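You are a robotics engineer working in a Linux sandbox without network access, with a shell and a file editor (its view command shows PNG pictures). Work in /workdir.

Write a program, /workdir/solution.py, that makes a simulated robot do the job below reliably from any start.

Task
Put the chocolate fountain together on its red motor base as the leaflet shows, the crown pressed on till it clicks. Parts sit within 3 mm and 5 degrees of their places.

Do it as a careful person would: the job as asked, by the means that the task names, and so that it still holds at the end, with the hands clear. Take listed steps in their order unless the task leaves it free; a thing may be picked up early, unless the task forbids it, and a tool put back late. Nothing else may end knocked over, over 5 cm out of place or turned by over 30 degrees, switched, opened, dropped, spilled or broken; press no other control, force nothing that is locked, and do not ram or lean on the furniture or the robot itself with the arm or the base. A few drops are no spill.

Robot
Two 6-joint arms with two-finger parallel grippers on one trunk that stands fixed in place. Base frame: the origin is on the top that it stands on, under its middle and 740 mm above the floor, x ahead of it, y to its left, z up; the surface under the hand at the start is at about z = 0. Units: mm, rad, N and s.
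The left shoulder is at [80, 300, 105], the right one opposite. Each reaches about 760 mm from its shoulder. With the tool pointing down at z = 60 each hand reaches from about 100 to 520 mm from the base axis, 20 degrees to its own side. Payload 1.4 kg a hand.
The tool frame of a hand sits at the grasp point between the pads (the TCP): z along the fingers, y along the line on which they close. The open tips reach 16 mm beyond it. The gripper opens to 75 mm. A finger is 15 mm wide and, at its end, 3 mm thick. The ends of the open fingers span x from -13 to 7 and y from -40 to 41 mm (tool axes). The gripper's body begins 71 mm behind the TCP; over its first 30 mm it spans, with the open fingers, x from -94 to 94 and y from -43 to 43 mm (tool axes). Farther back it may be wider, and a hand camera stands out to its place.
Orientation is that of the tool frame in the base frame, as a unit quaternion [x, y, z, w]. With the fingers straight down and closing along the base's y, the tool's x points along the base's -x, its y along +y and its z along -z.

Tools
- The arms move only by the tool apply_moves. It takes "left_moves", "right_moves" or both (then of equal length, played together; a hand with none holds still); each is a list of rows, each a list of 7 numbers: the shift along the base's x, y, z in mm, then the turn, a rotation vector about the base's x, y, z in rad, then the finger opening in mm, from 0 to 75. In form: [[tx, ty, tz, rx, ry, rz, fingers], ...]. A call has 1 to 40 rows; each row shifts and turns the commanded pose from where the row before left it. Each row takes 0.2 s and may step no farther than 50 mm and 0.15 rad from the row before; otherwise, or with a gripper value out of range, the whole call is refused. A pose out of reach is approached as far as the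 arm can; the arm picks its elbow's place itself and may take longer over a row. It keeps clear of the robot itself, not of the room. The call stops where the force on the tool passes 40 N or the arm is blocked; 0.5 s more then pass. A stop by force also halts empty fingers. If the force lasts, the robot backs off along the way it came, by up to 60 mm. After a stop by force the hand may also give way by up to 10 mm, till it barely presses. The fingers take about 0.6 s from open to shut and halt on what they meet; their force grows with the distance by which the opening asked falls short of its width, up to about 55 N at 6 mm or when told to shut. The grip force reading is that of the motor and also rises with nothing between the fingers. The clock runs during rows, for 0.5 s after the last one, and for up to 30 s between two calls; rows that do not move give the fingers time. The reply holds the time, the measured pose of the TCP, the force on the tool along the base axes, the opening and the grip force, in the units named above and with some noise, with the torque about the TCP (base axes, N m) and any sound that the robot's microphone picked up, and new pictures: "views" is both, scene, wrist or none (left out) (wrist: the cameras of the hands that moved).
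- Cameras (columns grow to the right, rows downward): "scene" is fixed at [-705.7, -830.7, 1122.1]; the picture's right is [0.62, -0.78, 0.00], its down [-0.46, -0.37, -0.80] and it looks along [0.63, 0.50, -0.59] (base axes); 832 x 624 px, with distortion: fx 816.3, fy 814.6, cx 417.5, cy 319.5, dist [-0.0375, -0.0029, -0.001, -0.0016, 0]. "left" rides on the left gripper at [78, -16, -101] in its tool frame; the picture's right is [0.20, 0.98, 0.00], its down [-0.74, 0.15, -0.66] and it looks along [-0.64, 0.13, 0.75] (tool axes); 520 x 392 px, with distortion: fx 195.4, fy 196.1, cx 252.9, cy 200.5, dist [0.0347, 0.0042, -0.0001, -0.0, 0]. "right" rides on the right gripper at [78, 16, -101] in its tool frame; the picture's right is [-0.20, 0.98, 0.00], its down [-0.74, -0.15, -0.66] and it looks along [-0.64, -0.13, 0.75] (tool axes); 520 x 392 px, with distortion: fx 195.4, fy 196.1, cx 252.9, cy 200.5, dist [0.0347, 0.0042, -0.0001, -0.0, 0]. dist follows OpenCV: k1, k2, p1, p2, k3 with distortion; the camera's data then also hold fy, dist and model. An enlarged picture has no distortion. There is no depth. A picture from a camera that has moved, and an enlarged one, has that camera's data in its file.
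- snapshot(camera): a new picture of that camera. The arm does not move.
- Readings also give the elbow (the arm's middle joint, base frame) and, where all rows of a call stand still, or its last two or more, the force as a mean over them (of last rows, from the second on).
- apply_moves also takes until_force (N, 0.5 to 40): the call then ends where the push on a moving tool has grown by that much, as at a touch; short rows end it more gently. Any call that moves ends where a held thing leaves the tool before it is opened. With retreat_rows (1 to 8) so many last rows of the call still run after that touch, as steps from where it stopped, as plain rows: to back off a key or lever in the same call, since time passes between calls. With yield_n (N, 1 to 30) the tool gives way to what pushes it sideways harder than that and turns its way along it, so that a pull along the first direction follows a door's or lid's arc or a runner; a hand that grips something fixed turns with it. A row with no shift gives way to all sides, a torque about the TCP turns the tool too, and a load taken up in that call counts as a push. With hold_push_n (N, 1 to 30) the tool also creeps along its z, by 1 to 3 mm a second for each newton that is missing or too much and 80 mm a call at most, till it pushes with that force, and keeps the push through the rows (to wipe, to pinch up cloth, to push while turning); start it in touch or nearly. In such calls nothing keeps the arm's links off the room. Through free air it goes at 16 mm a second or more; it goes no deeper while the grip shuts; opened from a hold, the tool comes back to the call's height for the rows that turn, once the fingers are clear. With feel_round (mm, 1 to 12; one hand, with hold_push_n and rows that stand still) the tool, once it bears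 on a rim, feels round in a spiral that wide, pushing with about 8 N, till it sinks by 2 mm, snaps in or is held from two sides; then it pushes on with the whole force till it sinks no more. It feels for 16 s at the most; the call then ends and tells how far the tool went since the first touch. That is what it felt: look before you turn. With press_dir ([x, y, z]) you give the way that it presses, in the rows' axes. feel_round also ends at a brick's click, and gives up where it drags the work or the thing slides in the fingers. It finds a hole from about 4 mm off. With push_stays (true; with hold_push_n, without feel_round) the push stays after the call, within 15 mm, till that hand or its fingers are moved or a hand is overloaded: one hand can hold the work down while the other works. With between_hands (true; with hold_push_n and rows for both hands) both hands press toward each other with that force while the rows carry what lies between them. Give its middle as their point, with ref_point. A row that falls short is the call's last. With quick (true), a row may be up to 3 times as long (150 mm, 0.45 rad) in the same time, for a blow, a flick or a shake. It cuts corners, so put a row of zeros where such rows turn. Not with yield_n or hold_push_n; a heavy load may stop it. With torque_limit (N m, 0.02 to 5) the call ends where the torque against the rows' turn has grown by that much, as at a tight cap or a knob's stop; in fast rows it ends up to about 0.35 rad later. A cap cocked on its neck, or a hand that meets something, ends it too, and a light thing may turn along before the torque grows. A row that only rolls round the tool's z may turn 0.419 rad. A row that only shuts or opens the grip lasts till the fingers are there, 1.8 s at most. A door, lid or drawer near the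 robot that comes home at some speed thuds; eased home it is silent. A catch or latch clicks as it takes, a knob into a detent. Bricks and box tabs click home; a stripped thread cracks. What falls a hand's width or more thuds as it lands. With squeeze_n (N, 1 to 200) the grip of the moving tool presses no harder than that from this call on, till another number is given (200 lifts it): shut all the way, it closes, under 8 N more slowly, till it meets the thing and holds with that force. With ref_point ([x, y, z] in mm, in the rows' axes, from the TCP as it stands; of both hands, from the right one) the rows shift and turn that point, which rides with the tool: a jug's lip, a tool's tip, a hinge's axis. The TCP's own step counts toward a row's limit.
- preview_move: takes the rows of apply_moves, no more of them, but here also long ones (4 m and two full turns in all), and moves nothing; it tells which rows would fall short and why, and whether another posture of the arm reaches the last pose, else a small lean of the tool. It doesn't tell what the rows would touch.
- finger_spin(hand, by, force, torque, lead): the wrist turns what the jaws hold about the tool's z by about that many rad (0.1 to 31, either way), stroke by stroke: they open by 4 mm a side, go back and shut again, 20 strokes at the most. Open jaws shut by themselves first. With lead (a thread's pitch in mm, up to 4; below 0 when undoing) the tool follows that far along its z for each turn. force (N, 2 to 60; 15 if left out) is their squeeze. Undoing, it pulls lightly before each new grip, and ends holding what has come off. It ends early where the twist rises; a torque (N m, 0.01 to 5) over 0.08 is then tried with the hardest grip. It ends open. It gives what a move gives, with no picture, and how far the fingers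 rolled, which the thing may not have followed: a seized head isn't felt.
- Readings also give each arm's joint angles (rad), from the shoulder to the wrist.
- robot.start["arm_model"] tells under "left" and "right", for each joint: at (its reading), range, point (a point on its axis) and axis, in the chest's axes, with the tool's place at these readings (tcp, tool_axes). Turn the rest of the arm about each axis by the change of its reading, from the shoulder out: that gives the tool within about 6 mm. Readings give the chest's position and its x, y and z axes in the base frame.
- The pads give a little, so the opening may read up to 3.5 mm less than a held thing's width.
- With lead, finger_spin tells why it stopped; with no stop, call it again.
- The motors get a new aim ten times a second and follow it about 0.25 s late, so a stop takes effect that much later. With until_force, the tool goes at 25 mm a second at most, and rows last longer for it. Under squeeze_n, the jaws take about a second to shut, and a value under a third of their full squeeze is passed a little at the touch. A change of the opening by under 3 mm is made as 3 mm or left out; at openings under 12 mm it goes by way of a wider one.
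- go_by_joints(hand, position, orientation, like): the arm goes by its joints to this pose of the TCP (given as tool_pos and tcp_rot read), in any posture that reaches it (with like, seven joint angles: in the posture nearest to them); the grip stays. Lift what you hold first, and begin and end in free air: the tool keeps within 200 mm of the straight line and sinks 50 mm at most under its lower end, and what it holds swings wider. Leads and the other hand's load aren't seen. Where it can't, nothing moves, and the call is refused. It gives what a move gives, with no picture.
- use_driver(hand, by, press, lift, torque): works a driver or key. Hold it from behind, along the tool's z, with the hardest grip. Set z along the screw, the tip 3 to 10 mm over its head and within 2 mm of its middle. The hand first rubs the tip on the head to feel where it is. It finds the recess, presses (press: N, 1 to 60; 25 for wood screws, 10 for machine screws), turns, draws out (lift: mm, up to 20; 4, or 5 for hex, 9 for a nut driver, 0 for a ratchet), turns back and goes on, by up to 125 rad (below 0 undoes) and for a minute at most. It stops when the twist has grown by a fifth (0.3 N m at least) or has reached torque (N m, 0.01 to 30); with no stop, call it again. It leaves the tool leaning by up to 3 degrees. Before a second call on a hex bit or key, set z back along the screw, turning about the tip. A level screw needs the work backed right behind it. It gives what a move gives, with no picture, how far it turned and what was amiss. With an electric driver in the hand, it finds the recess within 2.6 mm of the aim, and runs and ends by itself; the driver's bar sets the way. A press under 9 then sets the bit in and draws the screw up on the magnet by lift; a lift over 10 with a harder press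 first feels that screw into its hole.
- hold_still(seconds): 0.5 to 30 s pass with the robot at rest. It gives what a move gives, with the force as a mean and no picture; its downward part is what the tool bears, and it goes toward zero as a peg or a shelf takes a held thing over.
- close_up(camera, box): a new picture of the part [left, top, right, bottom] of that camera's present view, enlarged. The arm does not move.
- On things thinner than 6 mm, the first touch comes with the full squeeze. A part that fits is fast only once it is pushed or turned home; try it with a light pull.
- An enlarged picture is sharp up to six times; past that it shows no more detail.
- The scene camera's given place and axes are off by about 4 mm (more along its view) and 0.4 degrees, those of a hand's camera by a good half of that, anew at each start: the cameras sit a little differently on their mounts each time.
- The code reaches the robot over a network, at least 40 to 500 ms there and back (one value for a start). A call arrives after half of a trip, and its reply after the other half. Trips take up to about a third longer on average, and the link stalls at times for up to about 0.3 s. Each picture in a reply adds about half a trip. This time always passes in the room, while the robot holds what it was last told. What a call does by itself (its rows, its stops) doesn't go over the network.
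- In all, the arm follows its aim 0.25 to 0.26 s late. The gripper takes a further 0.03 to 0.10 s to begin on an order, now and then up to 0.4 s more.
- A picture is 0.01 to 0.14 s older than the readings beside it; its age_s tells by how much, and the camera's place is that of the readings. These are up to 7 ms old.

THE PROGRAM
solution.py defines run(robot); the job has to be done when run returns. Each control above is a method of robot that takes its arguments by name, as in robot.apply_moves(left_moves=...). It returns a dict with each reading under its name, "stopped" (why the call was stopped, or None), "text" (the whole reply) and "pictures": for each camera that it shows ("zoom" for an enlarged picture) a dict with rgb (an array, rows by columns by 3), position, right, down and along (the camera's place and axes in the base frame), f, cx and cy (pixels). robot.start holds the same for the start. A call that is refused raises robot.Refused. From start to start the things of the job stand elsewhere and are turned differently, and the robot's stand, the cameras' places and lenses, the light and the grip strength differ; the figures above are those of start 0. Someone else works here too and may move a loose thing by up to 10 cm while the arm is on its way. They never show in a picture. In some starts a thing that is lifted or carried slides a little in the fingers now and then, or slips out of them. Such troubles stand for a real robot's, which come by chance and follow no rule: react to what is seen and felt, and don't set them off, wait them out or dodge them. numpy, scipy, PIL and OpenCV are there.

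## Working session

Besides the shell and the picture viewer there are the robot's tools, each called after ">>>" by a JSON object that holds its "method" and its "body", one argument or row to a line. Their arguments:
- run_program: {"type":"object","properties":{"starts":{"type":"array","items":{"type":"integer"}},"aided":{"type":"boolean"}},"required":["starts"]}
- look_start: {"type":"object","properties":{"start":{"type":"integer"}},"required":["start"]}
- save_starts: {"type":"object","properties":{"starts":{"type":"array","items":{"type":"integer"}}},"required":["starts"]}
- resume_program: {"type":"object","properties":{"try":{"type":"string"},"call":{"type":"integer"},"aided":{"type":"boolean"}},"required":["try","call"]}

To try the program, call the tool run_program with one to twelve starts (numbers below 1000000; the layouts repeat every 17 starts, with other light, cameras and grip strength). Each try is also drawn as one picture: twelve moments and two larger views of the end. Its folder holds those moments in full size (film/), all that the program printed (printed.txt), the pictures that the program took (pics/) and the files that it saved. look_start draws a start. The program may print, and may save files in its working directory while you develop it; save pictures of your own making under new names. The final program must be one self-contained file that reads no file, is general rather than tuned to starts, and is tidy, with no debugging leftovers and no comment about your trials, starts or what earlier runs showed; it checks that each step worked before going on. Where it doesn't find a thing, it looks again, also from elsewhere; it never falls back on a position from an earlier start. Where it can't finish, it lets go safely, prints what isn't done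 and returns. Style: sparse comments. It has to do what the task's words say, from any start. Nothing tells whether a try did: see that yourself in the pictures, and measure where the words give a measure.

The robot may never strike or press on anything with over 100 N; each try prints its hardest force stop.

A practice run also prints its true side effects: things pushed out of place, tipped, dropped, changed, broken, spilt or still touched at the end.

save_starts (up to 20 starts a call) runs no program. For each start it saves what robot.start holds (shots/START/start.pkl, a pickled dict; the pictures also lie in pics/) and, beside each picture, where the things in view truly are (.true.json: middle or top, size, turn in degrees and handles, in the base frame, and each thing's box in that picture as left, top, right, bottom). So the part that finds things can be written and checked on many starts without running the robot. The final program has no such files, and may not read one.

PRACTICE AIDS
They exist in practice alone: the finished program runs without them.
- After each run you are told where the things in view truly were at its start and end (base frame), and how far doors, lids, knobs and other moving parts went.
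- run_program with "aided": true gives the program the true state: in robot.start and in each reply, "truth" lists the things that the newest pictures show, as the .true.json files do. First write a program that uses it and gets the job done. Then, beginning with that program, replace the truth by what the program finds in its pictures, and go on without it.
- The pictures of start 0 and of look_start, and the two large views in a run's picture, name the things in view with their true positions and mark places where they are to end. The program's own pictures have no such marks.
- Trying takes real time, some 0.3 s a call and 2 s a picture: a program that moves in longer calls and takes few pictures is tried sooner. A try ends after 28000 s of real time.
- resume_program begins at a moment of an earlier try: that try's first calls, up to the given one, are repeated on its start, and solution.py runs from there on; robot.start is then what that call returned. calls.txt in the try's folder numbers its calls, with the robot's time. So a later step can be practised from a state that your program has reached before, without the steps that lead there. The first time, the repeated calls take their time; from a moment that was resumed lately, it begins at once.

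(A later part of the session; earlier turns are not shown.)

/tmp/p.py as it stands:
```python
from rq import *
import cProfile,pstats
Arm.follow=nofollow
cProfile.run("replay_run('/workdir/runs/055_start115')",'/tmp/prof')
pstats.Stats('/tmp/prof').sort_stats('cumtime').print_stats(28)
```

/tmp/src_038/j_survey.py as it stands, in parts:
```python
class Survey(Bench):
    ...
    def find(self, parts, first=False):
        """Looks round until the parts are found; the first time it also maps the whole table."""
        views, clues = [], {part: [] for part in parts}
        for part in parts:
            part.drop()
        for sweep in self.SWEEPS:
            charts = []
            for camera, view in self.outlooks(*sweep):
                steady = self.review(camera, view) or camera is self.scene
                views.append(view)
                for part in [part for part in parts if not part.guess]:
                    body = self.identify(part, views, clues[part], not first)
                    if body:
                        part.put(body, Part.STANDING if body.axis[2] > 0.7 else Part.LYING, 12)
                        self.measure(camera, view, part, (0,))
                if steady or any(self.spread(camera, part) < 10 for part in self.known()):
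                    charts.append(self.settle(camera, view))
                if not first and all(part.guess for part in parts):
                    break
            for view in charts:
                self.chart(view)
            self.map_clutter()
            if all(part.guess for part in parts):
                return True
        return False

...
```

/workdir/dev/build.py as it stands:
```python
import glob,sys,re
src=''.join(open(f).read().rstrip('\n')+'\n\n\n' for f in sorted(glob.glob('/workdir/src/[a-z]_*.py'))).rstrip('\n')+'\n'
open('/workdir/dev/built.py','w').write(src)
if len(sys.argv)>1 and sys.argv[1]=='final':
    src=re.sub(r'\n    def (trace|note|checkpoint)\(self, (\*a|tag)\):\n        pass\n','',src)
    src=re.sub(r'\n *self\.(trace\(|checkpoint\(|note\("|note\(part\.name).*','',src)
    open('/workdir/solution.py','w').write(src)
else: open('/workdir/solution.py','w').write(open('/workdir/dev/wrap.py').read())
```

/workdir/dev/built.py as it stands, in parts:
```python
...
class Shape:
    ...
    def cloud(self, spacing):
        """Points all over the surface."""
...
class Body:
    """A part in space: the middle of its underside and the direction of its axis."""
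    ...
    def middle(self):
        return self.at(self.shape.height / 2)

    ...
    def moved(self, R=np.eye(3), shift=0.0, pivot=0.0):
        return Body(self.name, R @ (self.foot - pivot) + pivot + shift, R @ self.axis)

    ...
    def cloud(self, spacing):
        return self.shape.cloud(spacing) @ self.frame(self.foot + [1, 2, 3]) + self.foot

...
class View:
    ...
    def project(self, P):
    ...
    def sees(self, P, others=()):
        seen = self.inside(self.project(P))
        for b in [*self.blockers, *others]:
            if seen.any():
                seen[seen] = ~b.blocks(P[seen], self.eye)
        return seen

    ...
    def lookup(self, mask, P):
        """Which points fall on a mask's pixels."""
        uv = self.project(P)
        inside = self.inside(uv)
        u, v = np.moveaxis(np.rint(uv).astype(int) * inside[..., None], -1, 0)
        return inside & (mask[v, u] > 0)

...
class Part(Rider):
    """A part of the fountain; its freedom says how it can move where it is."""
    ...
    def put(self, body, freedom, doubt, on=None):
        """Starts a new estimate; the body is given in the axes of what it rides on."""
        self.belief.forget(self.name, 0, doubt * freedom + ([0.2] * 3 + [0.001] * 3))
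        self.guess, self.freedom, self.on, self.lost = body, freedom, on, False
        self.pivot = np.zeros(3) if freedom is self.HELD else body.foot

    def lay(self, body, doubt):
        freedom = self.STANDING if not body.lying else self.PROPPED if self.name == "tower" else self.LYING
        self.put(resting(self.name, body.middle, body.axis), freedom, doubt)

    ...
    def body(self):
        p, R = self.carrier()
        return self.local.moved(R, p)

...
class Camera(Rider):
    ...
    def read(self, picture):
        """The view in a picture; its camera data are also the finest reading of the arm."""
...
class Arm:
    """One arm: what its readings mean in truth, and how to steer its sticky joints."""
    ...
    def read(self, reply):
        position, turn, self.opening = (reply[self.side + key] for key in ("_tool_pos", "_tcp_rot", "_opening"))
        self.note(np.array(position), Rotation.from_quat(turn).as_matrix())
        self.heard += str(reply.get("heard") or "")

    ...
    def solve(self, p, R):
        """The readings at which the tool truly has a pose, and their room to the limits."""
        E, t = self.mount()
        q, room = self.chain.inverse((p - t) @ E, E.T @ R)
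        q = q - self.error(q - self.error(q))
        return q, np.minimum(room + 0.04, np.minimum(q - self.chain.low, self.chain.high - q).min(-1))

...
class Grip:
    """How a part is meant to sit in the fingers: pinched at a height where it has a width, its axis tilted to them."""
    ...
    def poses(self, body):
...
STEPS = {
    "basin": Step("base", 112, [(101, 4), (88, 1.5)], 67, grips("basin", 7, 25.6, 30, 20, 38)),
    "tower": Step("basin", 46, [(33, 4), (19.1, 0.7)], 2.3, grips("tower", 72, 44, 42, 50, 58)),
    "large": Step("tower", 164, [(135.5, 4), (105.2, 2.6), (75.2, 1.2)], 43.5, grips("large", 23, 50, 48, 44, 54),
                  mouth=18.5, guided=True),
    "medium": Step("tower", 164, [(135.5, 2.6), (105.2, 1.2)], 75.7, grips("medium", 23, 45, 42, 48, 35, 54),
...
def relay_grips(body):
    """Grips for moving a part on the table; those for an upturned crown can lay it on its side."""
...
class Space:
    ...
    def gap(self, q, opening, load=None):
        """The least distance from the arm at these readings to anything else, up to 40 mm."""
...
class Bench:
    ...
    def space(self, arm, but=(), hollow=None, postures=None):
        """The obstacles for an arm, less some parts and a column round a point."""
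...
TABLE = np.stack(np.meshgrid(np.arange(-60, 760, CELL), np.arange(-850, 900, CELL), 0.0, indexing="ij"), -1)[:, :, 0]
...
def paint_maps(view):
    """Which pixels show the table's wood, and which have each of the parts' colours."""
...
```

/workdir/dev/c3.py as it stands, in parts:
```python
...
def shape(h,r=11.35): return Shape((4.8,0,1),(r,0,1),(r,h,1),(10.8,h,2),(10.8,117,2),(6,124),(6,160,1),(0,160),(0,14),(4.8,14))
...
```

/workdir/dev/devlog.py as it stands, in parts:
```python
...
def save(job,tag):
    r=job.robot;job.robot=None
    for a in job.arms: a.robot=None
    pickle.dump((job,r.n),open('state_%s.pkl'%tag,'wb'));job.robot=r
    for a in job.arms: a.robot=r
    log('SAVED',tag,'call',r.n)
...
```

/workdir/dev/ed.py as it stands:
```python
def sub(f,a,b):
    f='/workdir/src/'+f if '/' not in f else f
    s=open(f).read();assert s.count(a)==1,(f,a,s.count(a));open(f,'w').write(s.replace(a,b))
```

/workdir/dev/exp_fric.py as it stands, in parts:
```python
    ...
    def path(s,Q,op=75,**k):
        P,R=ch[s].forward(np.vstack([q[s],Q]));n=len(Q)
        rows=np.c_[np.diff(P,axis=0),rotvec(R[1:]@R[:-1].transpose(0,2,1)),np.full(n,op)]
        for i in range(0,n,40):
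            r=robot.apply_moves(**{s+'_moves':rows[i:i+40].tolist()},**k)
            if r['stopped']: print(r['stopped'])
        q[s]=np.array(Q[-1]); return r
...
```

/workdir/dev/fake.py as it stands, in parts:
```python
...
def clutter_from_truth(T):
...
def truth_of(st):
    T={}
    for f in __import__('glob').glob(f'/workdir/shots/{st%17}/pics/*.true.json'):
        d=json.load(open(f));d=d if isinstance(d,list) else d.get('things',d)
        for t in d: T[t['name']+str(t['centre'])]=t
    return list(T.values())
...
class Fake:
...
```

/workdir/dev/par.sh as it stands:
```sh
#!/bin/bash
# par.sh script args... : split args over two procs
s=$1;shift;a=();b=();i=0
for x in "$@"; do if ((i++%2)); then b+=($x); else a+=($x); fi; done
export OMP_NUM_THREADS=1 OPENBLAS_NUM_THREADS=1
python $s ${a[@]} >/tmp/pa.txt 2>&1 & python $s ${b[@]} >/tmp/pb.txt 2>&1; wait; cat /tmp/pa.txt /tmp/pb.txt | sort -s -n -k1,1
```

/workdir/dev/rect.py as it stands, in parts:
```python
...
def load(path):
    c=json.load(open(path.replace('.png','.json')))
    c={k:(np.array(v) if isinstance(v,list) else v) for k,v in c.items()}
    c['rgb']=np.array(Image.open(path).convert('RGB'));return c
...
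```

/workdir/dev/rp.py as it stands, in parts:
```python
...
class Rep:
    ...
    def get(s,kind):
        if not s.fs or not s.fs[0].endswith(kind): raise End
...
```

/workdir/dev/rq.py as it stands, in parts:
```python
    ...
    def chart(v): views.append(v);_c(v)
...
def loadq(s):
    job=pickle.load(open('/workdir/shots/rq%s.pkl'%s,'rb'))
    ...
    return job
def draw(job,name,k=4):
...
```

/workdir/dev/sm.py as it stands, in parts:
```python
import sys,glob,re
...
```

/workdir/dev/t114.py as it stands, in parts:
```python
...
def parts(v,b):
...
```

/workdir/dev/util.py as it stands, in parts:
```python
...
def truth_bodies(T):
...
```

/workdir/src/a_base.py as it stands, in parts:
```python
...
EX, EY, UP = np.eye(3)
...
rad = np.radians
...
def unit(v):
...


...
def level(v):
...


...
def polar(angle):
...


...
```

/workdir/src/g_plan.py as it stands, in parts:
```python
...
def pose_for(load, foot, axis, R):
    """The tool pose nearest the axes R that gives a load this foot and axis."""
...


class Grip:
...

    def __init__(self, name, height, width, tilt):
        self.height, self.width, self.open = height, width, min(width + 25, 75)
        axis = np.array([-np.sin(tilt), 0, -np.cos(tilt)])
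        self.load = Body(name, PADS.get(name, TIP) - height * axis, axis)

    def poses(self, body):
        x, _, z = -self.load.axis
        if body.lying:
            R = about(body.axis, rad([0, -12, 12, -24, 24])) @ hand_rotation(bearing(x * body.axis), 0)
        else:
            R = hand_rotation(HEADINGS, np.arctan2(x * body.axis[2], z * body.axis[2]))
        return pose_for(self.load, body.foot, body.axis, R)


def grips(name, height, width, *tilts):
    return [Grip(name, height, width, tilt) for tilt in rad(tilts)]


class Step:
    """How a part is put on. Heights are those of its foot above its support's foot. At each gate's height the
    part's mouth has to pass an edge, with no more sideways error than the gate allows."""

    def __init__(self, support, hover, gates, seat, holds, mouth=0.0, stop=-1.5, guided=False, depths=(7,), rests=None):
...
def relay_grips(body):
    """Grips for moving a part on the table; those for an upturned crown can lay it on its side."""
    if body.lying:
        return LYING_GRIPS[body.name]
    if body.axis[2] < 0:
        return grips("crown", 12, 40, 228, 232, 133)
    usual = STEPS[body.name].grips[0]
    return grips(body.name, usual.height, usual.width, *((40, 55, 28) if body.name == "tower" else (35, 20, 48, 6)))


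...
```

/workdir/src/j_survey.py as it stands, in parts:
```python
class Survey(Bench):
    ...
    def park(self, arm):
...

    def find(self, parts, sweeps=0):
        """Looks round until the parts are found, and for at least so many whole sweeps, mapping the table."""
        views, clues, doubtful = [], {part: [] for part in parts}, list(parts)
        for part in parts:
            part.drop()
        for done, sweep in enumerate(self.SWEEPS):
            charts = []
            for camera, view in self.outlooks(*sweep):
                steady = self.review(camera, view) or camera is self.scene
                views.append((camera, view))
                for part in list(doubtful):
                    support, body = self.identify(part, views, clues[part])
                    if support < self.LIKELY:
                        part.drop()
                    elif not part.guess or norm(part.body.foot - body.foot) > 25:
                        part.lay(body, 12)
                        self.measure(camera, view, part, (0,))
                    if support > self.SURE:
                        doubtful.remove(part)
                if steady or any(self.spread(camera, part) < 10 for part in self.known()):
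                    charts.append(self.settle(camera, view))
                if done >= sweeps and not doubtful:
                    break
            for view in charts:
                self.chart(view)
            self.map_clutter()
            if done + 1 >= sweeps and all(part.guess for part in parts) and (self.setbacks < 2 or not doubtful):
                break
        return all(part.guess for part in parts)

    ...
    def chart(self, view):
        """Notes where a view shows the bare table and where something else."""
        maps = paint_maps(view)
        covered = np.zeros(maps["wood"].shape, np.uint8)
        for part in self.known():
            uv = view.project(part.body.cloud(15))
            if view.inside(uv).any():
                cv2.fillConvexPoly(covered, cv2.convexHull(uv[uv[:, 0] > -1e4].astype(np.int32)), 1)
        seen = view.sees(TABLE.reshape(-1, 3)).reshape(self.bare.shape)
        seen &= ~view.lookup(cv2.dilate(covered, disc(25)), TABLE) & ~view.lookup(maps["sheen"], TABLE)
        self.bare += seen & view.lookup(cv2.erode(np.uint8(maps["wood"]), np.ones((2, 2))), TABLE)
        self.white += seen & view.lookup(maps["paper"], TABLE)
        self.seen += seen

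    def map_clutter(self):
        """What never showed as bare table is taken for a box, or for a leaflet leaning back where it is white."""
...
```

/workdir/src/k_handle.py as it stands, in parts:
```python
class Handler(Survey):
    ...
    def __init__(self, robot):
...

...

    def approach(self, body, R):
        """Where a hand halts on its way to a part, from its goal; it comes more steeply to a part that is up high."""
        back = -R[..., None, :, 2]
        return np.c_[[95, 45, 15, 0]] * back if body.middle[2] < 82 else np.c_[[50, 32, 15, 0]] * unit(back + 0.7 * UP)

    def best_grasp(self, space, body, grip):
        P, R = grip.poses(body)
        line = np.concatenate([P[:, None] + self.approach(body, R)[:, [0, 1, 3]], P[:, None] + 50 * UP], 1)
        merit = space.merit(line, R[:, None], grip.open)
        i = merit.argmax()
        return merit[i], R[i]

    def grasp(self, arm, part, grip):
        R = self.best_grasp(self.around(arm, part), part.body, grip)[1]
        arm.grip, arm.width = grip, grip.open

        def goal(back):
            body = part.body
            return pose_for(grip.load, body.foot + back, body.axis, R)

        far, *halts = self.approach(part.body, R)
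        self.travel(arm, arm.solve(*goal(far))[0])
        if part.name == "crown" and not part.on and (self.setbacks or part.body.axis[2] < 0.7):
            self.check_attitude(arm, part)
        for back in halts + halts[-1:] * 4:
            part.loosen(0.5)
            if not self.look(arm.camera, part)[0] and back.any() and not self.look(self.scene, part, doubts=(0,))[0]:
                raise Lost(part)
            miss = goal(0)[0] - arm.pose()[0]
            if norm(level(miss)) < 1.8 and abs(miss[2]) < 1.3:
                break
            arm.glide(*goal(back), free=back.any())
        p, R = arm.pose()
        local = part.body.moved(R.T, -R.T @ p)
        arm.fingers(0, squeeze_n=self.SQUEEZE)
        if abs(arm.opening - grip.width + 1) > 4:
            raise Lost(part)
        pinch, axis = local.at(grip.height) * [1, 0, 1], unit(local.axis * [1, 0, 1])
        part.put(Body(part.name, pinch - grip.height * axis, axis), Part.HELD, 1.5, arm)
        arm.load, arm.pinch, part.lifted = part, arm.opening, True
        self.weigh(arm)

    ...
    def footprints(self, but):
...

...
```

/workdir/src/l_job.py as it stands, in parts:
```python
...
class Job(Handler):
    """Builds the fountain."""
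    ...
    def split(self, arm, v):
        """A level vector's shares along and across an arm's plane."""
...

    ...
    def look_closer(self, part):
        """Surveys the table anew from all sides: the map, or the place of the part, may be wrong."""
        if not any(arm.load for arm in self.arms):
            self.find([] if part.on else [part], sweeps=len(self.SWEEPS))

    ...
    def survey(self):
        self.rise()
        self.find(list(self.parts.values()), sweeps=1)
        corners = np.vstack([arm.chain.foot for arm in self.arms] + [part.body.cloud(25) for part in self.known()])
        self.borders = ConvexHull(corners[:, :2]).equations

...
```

```bash
cd /workdir/dev; cp /tmp/p.py prof.py; OMP_NUM_THREADS=1 python prof.py | grep -E "workdir|built-in|\{" | cut -c1-130
```

```text
     11/1    0.000    0.000  169.794  169.794 {built-in method builtins.exec}
        1    0.000    0.000  169.794  169.794 /workdir/dev/rq.py:3(replay_run)
        1    0.000    0.000  169.749  169.749 /workdir/src/l_job.py:425(survey)
        1    0.001    0.001  169.739  169.739 /workdir/src/j_survey.py:78(find)
       53    0.001    0.000  163.355    3.082 /workdir/dev/rq.py:9(ident)
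       53    0.007    0.000  163.354    3.082 /workdir/src/j_survey.py:65(identify)
       53    0.151    0.003  124.464    2.348 /workdir/src/i_find.py:94(sightings)
    25160    1.894    0.000  105.262    0.004 /workdir/src/d_vision.py:84(__init__)
      190    2.963    0.016   94.230    0.496 /workdir/src/i_find.py:54(table_scores)
      621    1.383    0.002   62.412    0.101 /workdir/src/d_vision.py:138(fit)
      578    0.020    0.000   62.407    0.108 /workdir/src/i_find.py:68(judge)
    27458    2.997    0.000   53.071    0.002 /workdir/src/d_vision.py:30(sees)
    25340    1.242    0.000   49.339    0.002 /workdir/src/b_shapes.py:118(contour)
     1979    1.486    0.001   45.018    0.023 /workdir/src/d_vision.py:120(polish)
    25340    8.265    0.000   44.391    0.002 /workdir/src/b_shapes.py:23(contour)
      407    0.007    0.000   38.838    0.095 /workdir/src/i_find.py:81(vote)
    70918    1.042    0.000   27.174    0.000 /workdir/src/b_shapes.py:124(blocks)
     1538    1.868    0.001   20.139    0.013 /workdir/src/i_find.py:24(likeness)
   131887   15.395    0.000   18.489    0.000 /workdir/src/d_vision.py:16(project)
  2001204   18.350    0.000   18.350    0.000 {method 'reduce' of 'numpy.ufunc' objects}
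    70918   12.856    0.000   16.103    0.000 /workdir/src/b_shapes.py:49(blocks)
    27685    3.621    0.000   15.114    0.001 /workdir/src/d_vision.py:75(edge_score)
     3705    1.730    0.000   14.258    0.004 /workdir/src/d_vision.py:46(lookup)
    98582    0.708    0.000   14.131    0.000 /workdir/src/b_shapes.py:111(frame)
```

```bash
cd /workdir/dev; ./par.sh rq.py $(tr ' ' '\n' < surveys.txt | grep -vxE "114|115|97|98|99|100|101|102") > rq_all.txt
```

```text
Still running in the background as job /tmp/bash_jobs.1000/667ebc6313fe (pid 9198).
```

```bash
cd /workdir/dev; cat /tmp/pa.txt /tmp/pb.txt; cat > tmap.py <<'EOF'
from rq import *
def protrude(job):
    T=truth_of(job.n);off=level(job.base.body.foot-truth_bodies(T)['base'].foot);tree=KDTree(level(job.clutter[job.clutter[:,2]>80]));out={}
    for t in T:
        if 'foam' in t['name'] or 'cartr' in t['name'] or 'grid' in t['name']:
            k=t['name'].split()[0][:4];out[k]=max(out.get(k,0),tree.query(level(clutter_from_truth([t])+off))[0].max())
    return out
def remap(job):
    job.bare,job.seen,job.white=(np.zeros(TABLE.shape[:2],int) for _ in range(3))
    for v in job.views: job.chart(v)
    job.map_clutter()
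if __name__=='__main__':
  for s in sys.argv[1:]:
    job=loadq(s);remap(job);print(s,len(job.views),' '.join('%s %.0f'%kv for kv in sorted(protrude(job).items())))
EOF
python tmap.py 114 115 97 98 99 100 101 102
```

```text
34  bas 0.42@9 aug 0.27@9 192s 9
37  med 0.47@9 92s 9
39   86s 9
44   111s 9
51  bas 0.38@9 102s 9
53   75s 9
55  med 0.27@9 84s 9
59  med 0.38@9 105s 9
61  bas 0.47@9 102s 9
63   105s 9
65   81s 9
36  aug 0.27@9 140s 9
38  med 0.38@9 111s 9
40   139s 9
50  cro 0.42@9 104s 9
52  med 0.49@9 124s 9
54  med 0.39@9 103s 9
58  med 0.28@9 114s 9
60  bas 0.47@9 med 0.45@9 102s 9
62  bas 0.26@9 104s 9
64  lar 0.43@9 med 0.29@9 cro 0.41@9 136s 9
114 14 blac 48 blue 19 carb 7 filt 6
115 9 blac 14 blue 12 carb 9 filt 6
97 9 blac 22 blue 8 carb 8 filt 7
98 9 blac 12 blue 12 carb 13 filt 49
99 9 blac 20 blue 19 carb 15 filt 6
100 9 blac 20 blue 13 carb 12 filt 7
101 9 blac 35 filt 7
102 9 blac 33 blue 11 carb 7 filt 7
```

```bash
cd /workdir/dev; cat > tmap2.py <<'EOF'
from tmap import *
tiles=[]
for s,name in ((114,'black'),(101,'black'),(102,'black'),(98,'grid'),(97,'black')):
    job=loadq(s);T=truth_of(job.n);off=level(job.base.body.foot-truth_bodies(T)['base'].foot)
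    P=level(clutter_from_truth([t for t in T if name in t['name']])+off)
    sc=[(np.mean(v.sees(P)&v.lookup(paint_maps(v)['wood'],P)),i) for i,v in enumerate(job.views)]
    print(s,[(round(float(a),2),i) for a,i in sc if a>0])
    for a,i in sorted(sc)[::-1][:2]:
        v=job.views[i];uv=v.project(P);c=np.clip(uv.mean(0).astype(int),60,v.size-60);im=v.rgb.copy();im2=im.copy();im2[paint_maps(v)['wood']]=(0,160,0)
        for x in (im,im2):
            x=cv2.resize(x[c[1]-60:c[1]+60,c[0]-60:c[0]+60],None,fx=2,fy=2)
            cv2.polylines(x,[cv2.convexHull(((uv-c+60)*2).astype(np.int32))],True,(255,0,255));tiles.append(x)
Image.fromarray(np.vstack([np.hstack(tiles[i:i+4]) for i in range(0,20,4)])).save('/workdir/pics/a.png')
EOF
python tmap2.py
```

```text
114 [(0.03, 0), (0.85, 1), (0.05, 2), (0.28, 3), (0.03, 6), (0.23, 7), (0.28, 8), (0.03, 9), (0.03, 11)]
101 [(0.45, 0), (0.57, 1), (0.4, 2), (0.33, 6), (0.42, 8)]
102 [(0.03, 0), (0.65, 1), (0.07, 2), (0.25, 3), (0.05, 6), (0.2, 7), (0.23, 8)]
98 []
97 [(0.15, 0), (0.47, 1), (0.17, 2), (0.12, 3), (0.17, 6), (0.3, 7), (0.23, 8)]
```

View /workdir/pics/a.png

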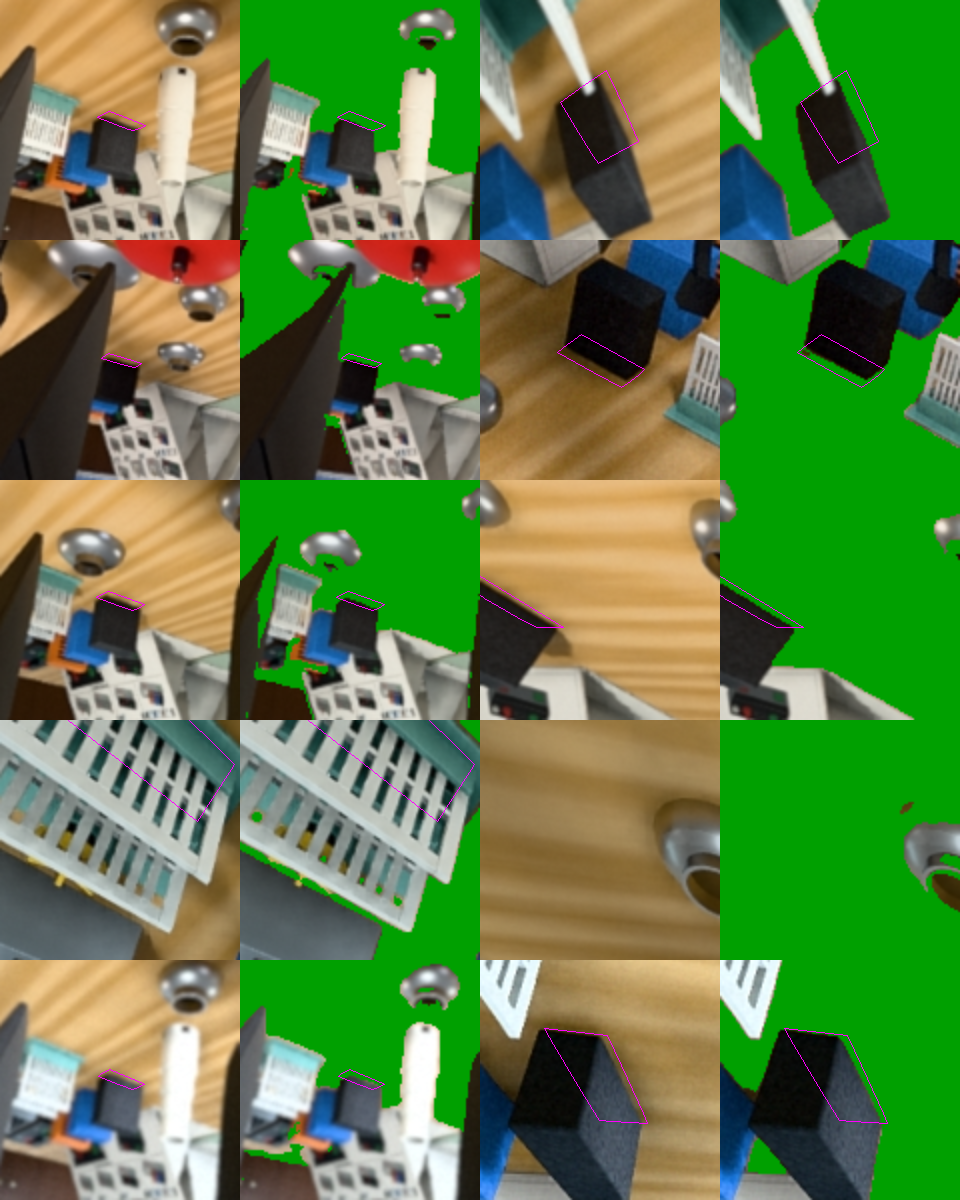

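```bash
cd /workdir/dev; cat > /tmp/e3.py <<'EOF'
from ed import sub
sub('j_survey.py','''        self.bare += seen & view.lookup(cv2.erode(np.uint8(maps["wood"]), np.ones((2, 2))), TABLE)
''','''        grazing = ((TABLE - view.eye) ** 2).sum(-1) > 5 * view.f[0] * view.eye[2]
        wood, core = (view.lookup(cv2.erode(np.uint8(maps["wood"]), np.ones((n, n))), TABLE) for n in (2, 9))
        self.bare += seen & np.where(grazing, core, wood)
''')
EOF
PYTHONPATH=. python /tmp/e3.py; python tmap.py 114 115 97 98 99 100 101 102; cat > tmap3.py <<'EOF'
from tmap import *
ims=[]
for s in sys.argv[1:]:
    job=loadq(s);remap(job);ims.append(draw(job,'tmp',2))
Image.fromarray(np.vstack([np.hstack(ims[i:i+2]) for i in range(0,len(ims),2)])).save('/workdir/pics/a.png')
EOF
python tmap3.py 98 115 114 101
```

```text
114 14 blac 13 blue 7 carb 7 filt 6
115 9 blac 14 blue 12 carb 9 filt 6
97 9 blac 8 blue 8 carb 8 filt 7
98 9 blac 12 blue 12 carb 13 filt 49
99 9 blac 19 blue 19 carb 15 filt 6
100 9 blac 13 blue 13 carb 12 filt 7
101 9 blac 14 filt 7
102 9 blac 7 blue 7 carb 7 filt 7
```

View /workdir/pics/a.png

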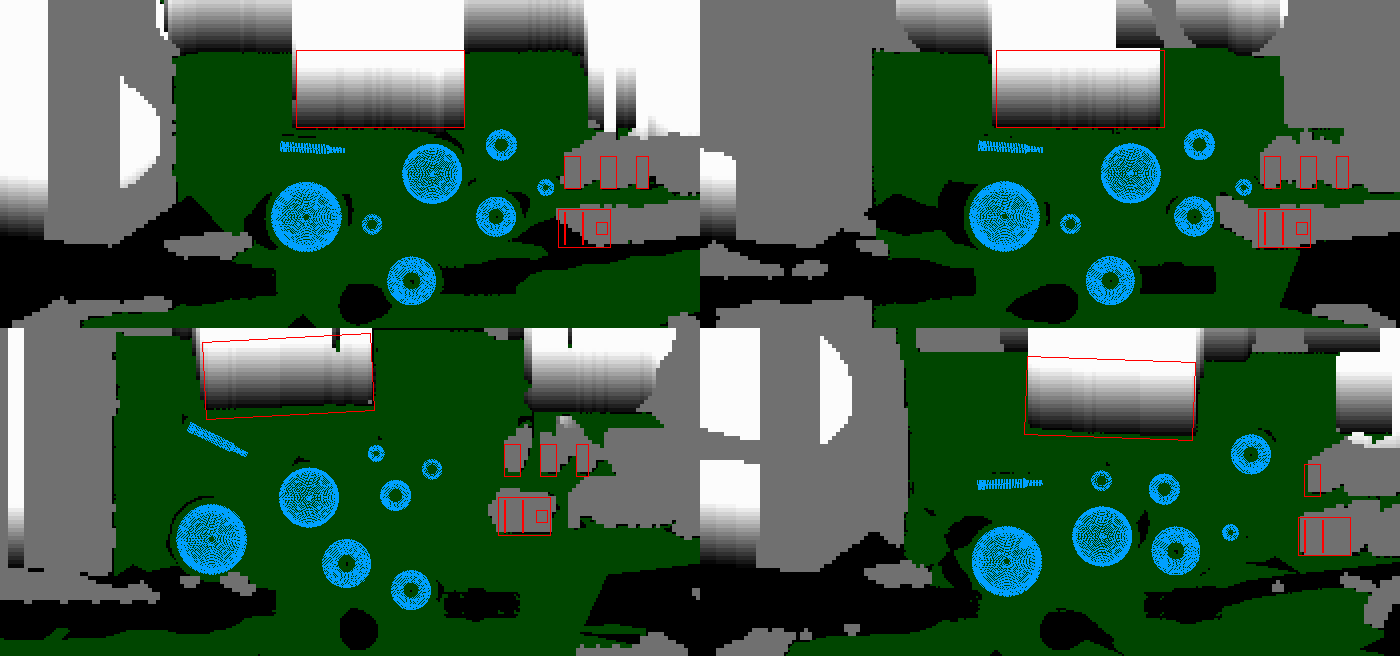

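```bash
cd /workdir/dev; cat > /tmp/e4.py <<'EOF'
from ed import sub
sub('j_survey.py','''    def find(self, parts, sweeps=0):
        """Looks round until the parts are found, and for at least so many whole sweeps, mapping the table."""
''','''    def find(self, parts, thorough=False):
        """Looks round, mapping the table, until the parts are found or, if thorough, from every outlook."""
''')
sub('j_survey.py','for done, sweep in enumerate(self.SWEEPS):','for sweep in self.SWEEPS:')
sub('j_survey.py','if done >= sweeps and not doubtful:','if not (thorough or doubtful):')
sub('j_survey.py','if done + 1 >= sweeps and all(','if not thorough and all(')
sub('l_job.py','sweeps=1','thorough=True')
sub('l_job.py','sweeps=len(self.SWEEPS)','thorough=True')
EOF
PYTHONPATH=. python /tmp/e4.py; cat > t115.py <<'EOF'
from tmap import *
Arm.follow=nofollow
def boxes(T,grow,h):
    out=[]
    for t in T:
        if t['name'] in NAMES: continue
        if 'leaflet' not in t['name']: t=dict(t,size=[t['size'][0]+2*grow,t['size'][1]+2*grow,h],centre=[*t['centre'][:2],h/2])
        out.append(clutter_from_truth([t]))
    return np.vstack(out)
for s in range(17):
    job=Job(Fake(s));T=truth_of(s)
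    for n,b in truth_bodies(T).items(): job.parts[n].lay(b,1.5)
    job.clutter=boxes(T,0,125)
    for a in job.arms: job.park(a)
    out=[]
    for n,step in STEPS.items():
        p=job.parts[n]
        if p.guess:
            r=[]
            for grow,h in ((0,100),(0,125),(6,125),(12,125)):
                job.clutter=boxes(T,grow,h)
                r.append(max(job.best_grasp(job.space(a,[p]),p.body,g)[0] for a in job.arms for g in relay_grips(p.body)))
            if r[-1]<.3: out.append((n,np.round(r,2).tolist()))
        p.put(Body(n,step.seat*UP),Part.SEATED,1.5,job.parts[step.support])
    print(s,out,flush=True)
EOF
python t115.py
```

```text
0 []
1 []
2 []
3 []
4 []
5 []
6 []
7 [('crown', [0.21, 0.21, 0.21, 0.21])]
8 []
9 [('crown', [0.45, 0.42, 0.35, 0.26])]
10 []
11 []
12 []
13 [('crown', [0.21, 0.19, -0.06, -0.08])]
14 []
15 []
16 []
```

```bash
cd /workdir/dev; cat > t115b.py <<'EOF'
exec(open('t115.py').read().split('for s in range')[0])
for s in (13,7):
    job=Job(Fake(s));T=truth_of(s)
    for n,b in truth_bodies(T).items(): job.parts[n].lay(b,1.5)
    job.clutter=boxes(T,0,125)
    for a in job.arms: job.park(a)
    for n,step in list(STEPS.items())[:-1]: job.parts[n].put(Body(n,step.seat*UP),Part.SEATED,1.5,job.parts[step.support])
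    p=job.parts['crown'];print(s,p.body.foot,job.base.body.foot)
    for a in job.arms:
      sp=job.space(a,[p])
      for tilt in (-15,6,20,35,48,60):
        g=Grip('crown',5,40,rad(tilt));P,R=g.poses(p.body)
        line=np.concatenate([P[:,None]+job.approach(p.body,R)[:,[0,1,3]],P[:,None]+50*UP],1)
        q,room=a.solve(line,np.broadcast_to(R[:,None],line.shape+(3,)));gap=sp.gap(q,g.open)
        ok=np.flatnonzero(room[:,2]>.03)
        if len(ok): print(a.side,tilt,' '.join('h%d:%s r%.2f'%(i*10,gap[i].round().astype(int),room[i].min()) for i in ok[np.argsort(-gap[ok,2])][:4]))
EOF
python t115b.py
```

```text
13 [ 291. -469.    0.] [ 327. -187.    0.]
right -15 h70:[40 40 18 35] r0.31 h60:[40 39 14 29] r0.26 h40:[31 23 12 15] r0.16 h80:[40 40 12 40] r0.35
right 6 h80:[25 24 -2 29] r0.09 h70:[19 17 -5 21] r0.22 h10:[  2 -11  -8  -7] r0.32 h20:[ 3 -9 -8 -7] r0.30
right 20 h0:[  7  -9 -10 -10] r0.52 h220:[ 18  -8 -10 -10] r0.06 h350:[  5 -12 -10 -10] r0.55 h70:[ -3  -8 -11   4] r0.02
right 35 h290:[39 13  8 10] r0.59 h280:[24 20  4 10] r0.59 h300:[40  8  2  7] r0.55 h270:[20 16  2 11] r0.48
right 48 h260:[-9 22 18 31] r0.22 h270:[-5 18 18 26] r0.45 h250:[-2 35 15 24] r0.02 h280:[-10  28  12  20] r0.51
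right 60 h310:[ 10  10 -13  12] r0.08 h280:[ -6  10 -13  30] r0.39 h290:[ 30  10 -13  24] r0.25 h330:[-13   9 -13  -2] r0.05
7 [ 467. -135.    0.] [ 320. -100.    0.]
left 35 h280:[ 6 -5 13 -3] r-0.16 h290:[ -3 -10   9   1] r-0.04 h300:[ -6 -13   7  -3] r0.03 h310:[ -5 -15  -8  -3] r0.06
left 48 h270:[20  3  9  2] r0.15 h280:[ 4 -6  8 -3] r0.25 h260:[34 13  8  9] r-0.10 h290:[-12 -12   5  -7] r0.32
left 60 h270:[ 27   7 -12   4] r0.34 h300:[ -9 -12 -12 -10] r0.52 h280:[  9  -1 -12  -2] r0.43 h290:[ -6  -9 -12  -7] r0.48
right -15 h270:[37 25 21 20] r0.23 h260:[28 15 21 13] r0.12 h280:[40 35 18 28] r0.11 h90:[-2  2 13  3] r-0.38
right 6 h290:[28 17 22 22] r-0.01 h280:[25 12 21 17] r-0.02 h270:[23 10 20 13] r-0.03 h70:[23  8 19 12] r0.03
right 20 h70:[20  6 18  9] r0.36 h270:[17  3 16  9] r-0.47 h80:[27  9 16 11] r0.28 h60:[16  2 16  9] r0.40
right 35 h60:[12  1 15  3] r0.56 h280:[-4 -5 13  2] r-0.53 h70:[24  7 13  7] r0.52 h50:[ 3 -7 12  1] r0.59
right 48 h110:[32 26 18 26] r-0.37 h100:[40 35 14 21] r-0.00 h90:[40 29 10 17] r0.30 h60:[16  0 10  0] r0.69
right 60 h300:[ -9 -12 -13 -10] r-0.36 h60:[ 21   4 -13   1] r0.64 h40:[ -7  -9 -13  -8] r0.48 h50:[  3  -2 -13  -4] r0.61
```

```bash
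cd /workdir/dev; cat > /tmp/e5.py <<'EOF'
from ed import sub
sub('k_handle.py','''    def approach(self, body, R):
        """Where a hand halts on its way to a part, from its goal; it comes more steeply to a part that is up high."""
        back = -R[..., None, :, 2]
        return np.c_[[95, 45, 15, 0]] * back if body.middle[2] < 82 else np.c_[[50, 32, 15, 0]] * unit(back + 0.7 * UP)

''','')
sub('k_handle.py','self.approach(body, R)','grip.approach(body, R)')
sub('k_handle.py','self.approach(part.body, R)','grip.approach(part.body, R)')
sub('g_plan.py','''    def __init__(self, name, height, width, tilt):
        self.height, self.width, self.open = height, width, min(width + 25, 75)
''','''    def __init__(self, name, height, width, tilt, steep=0.0):
        self.height, self.width, self.open, self.steep = height, width, min(width + 25, 75), steep
''')
sub('g_plan.py','''        return pose_for(self.load, body.foot, body.axis, R)


def grips(name, height, width, *tilts):
    return [Grip(name, height, width, tilt) for tilt in rad(tilts)]
''','''        return pose_for(self.load, body.foot, body.axis, R)

    def approach(self, body, R):
        """Where a hand halts on its way to a part, from its goal; it comes more steeply to a part that is up high."""
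        halts, steep = ([95, 45, 15, 0], self.steep) if body.middle[2] < 82 else ([50, 32, 15, 0], 0.7)
        return np.c_[halts] * unit(steep * UP - R[..., None, :, 2])


def grips(name, height, width, *tilts, steep=0.0):
    return [Grip(name, height, width, tilt, steep) for tilt in rad(tilts)]
''')
sub('g_plan.py','''    return grips(body.name, usual.height, usual.width, *((40, 55, 28) if body.name == "tower" else (35, 20, 48, 6)))
''','''    pinch = body.name, usual.height, usual.width
    tilts = (40, 55, 28) if body.name == "tower" else (35, 20, 48, 6, -15)
    return grips(*pinch, *tilts) + grips(*pinch, 48, 35, steep=1.5)
''')
EOF
PYTHONPATH=. python /tmp/e5.py; python t115.py | grep -v "\[\]"; cat > t115c.py <<'EOF'
exec(open('t115.py').read().split('for s in range')[0])
r=np.random.default_rng(1);tot=np.zeros(3)
for s in range(17):
    job=Job(Fake(s));T=truth_of(s)
    for n,b in truth_bodies(T).items(): job.parts[n].lay(b,1.5)
    job.clutter=boxes(T,6,125)
    for a in job.arms: job.park(a)
    out=[]
    for n,step in STEPS.items():
        p=job.parts[n]
        if p.guess:
            th=job.footprints(p);sp=[job.space(a,[p]) for a in job.arms]
            for k in range(14):
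                b=p.body.moved(shift=r.uniform(40,100)*polar(r.uniform(0,6.3)));c=level(b.cloud(12))
                if th.query(c)[0].min()<12 or c[:,0].min()<70: continue
                m=np.array([max(job.best_grasp(x,b,g)[0] for x in sp) for g in relay_grips(b)])
                old=m[:4 if n!='tower' else 3] if n!='auger' else m
                tot+=[1,old.max()<=0,m.max()<=0]
                if m.max()<=0: out.append((n,b.middle[:2].round().tolist(),round(th.query(c)[0].min()),round(float(m.max()),2)))
        p.put(Body(n,step.seat*UP),Part.SEATED,1.5,job.parts[step.support])
    if out: print(s,job.base.body.foot[:2],out,flush=True)
print(tot)
EOF
python t115c.py
```

```text
13 [('crown', [0.61, 0.49, 0.31, 0.2])]
1 [306. 423.] [('auger', [446.0, 744.0], 184, -9.0), ('auger', [389.0, 735.0], 160, -9.0), ('auger', [363.0, 750.0], 172, -9.0), ('auger', [455.0, 699.0], 147, -9.0), ('auger', [472.0, 712.0], 166, -9.0)]
5 [297. 206.] [('crown', [411.0, 168.0], 15, -0.06)]
7 [ 320. -100.] [('medium', [157.0, -339.0], 154, -0.02), ('medium', [133.0, -332.0], 162, -0.64), ('medium', [152.0, -290.0], 117, -0.15), ('crown', [457.0, -73.0], 33, -0.0)]
9 [289. 127.] [('medium', [135.0, -273.0], 36, -0.02)]
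16 [ 231. -104.] [('large', [149.0, -353.0], 37, -0.02)]
[1167.   15.   12.]
```

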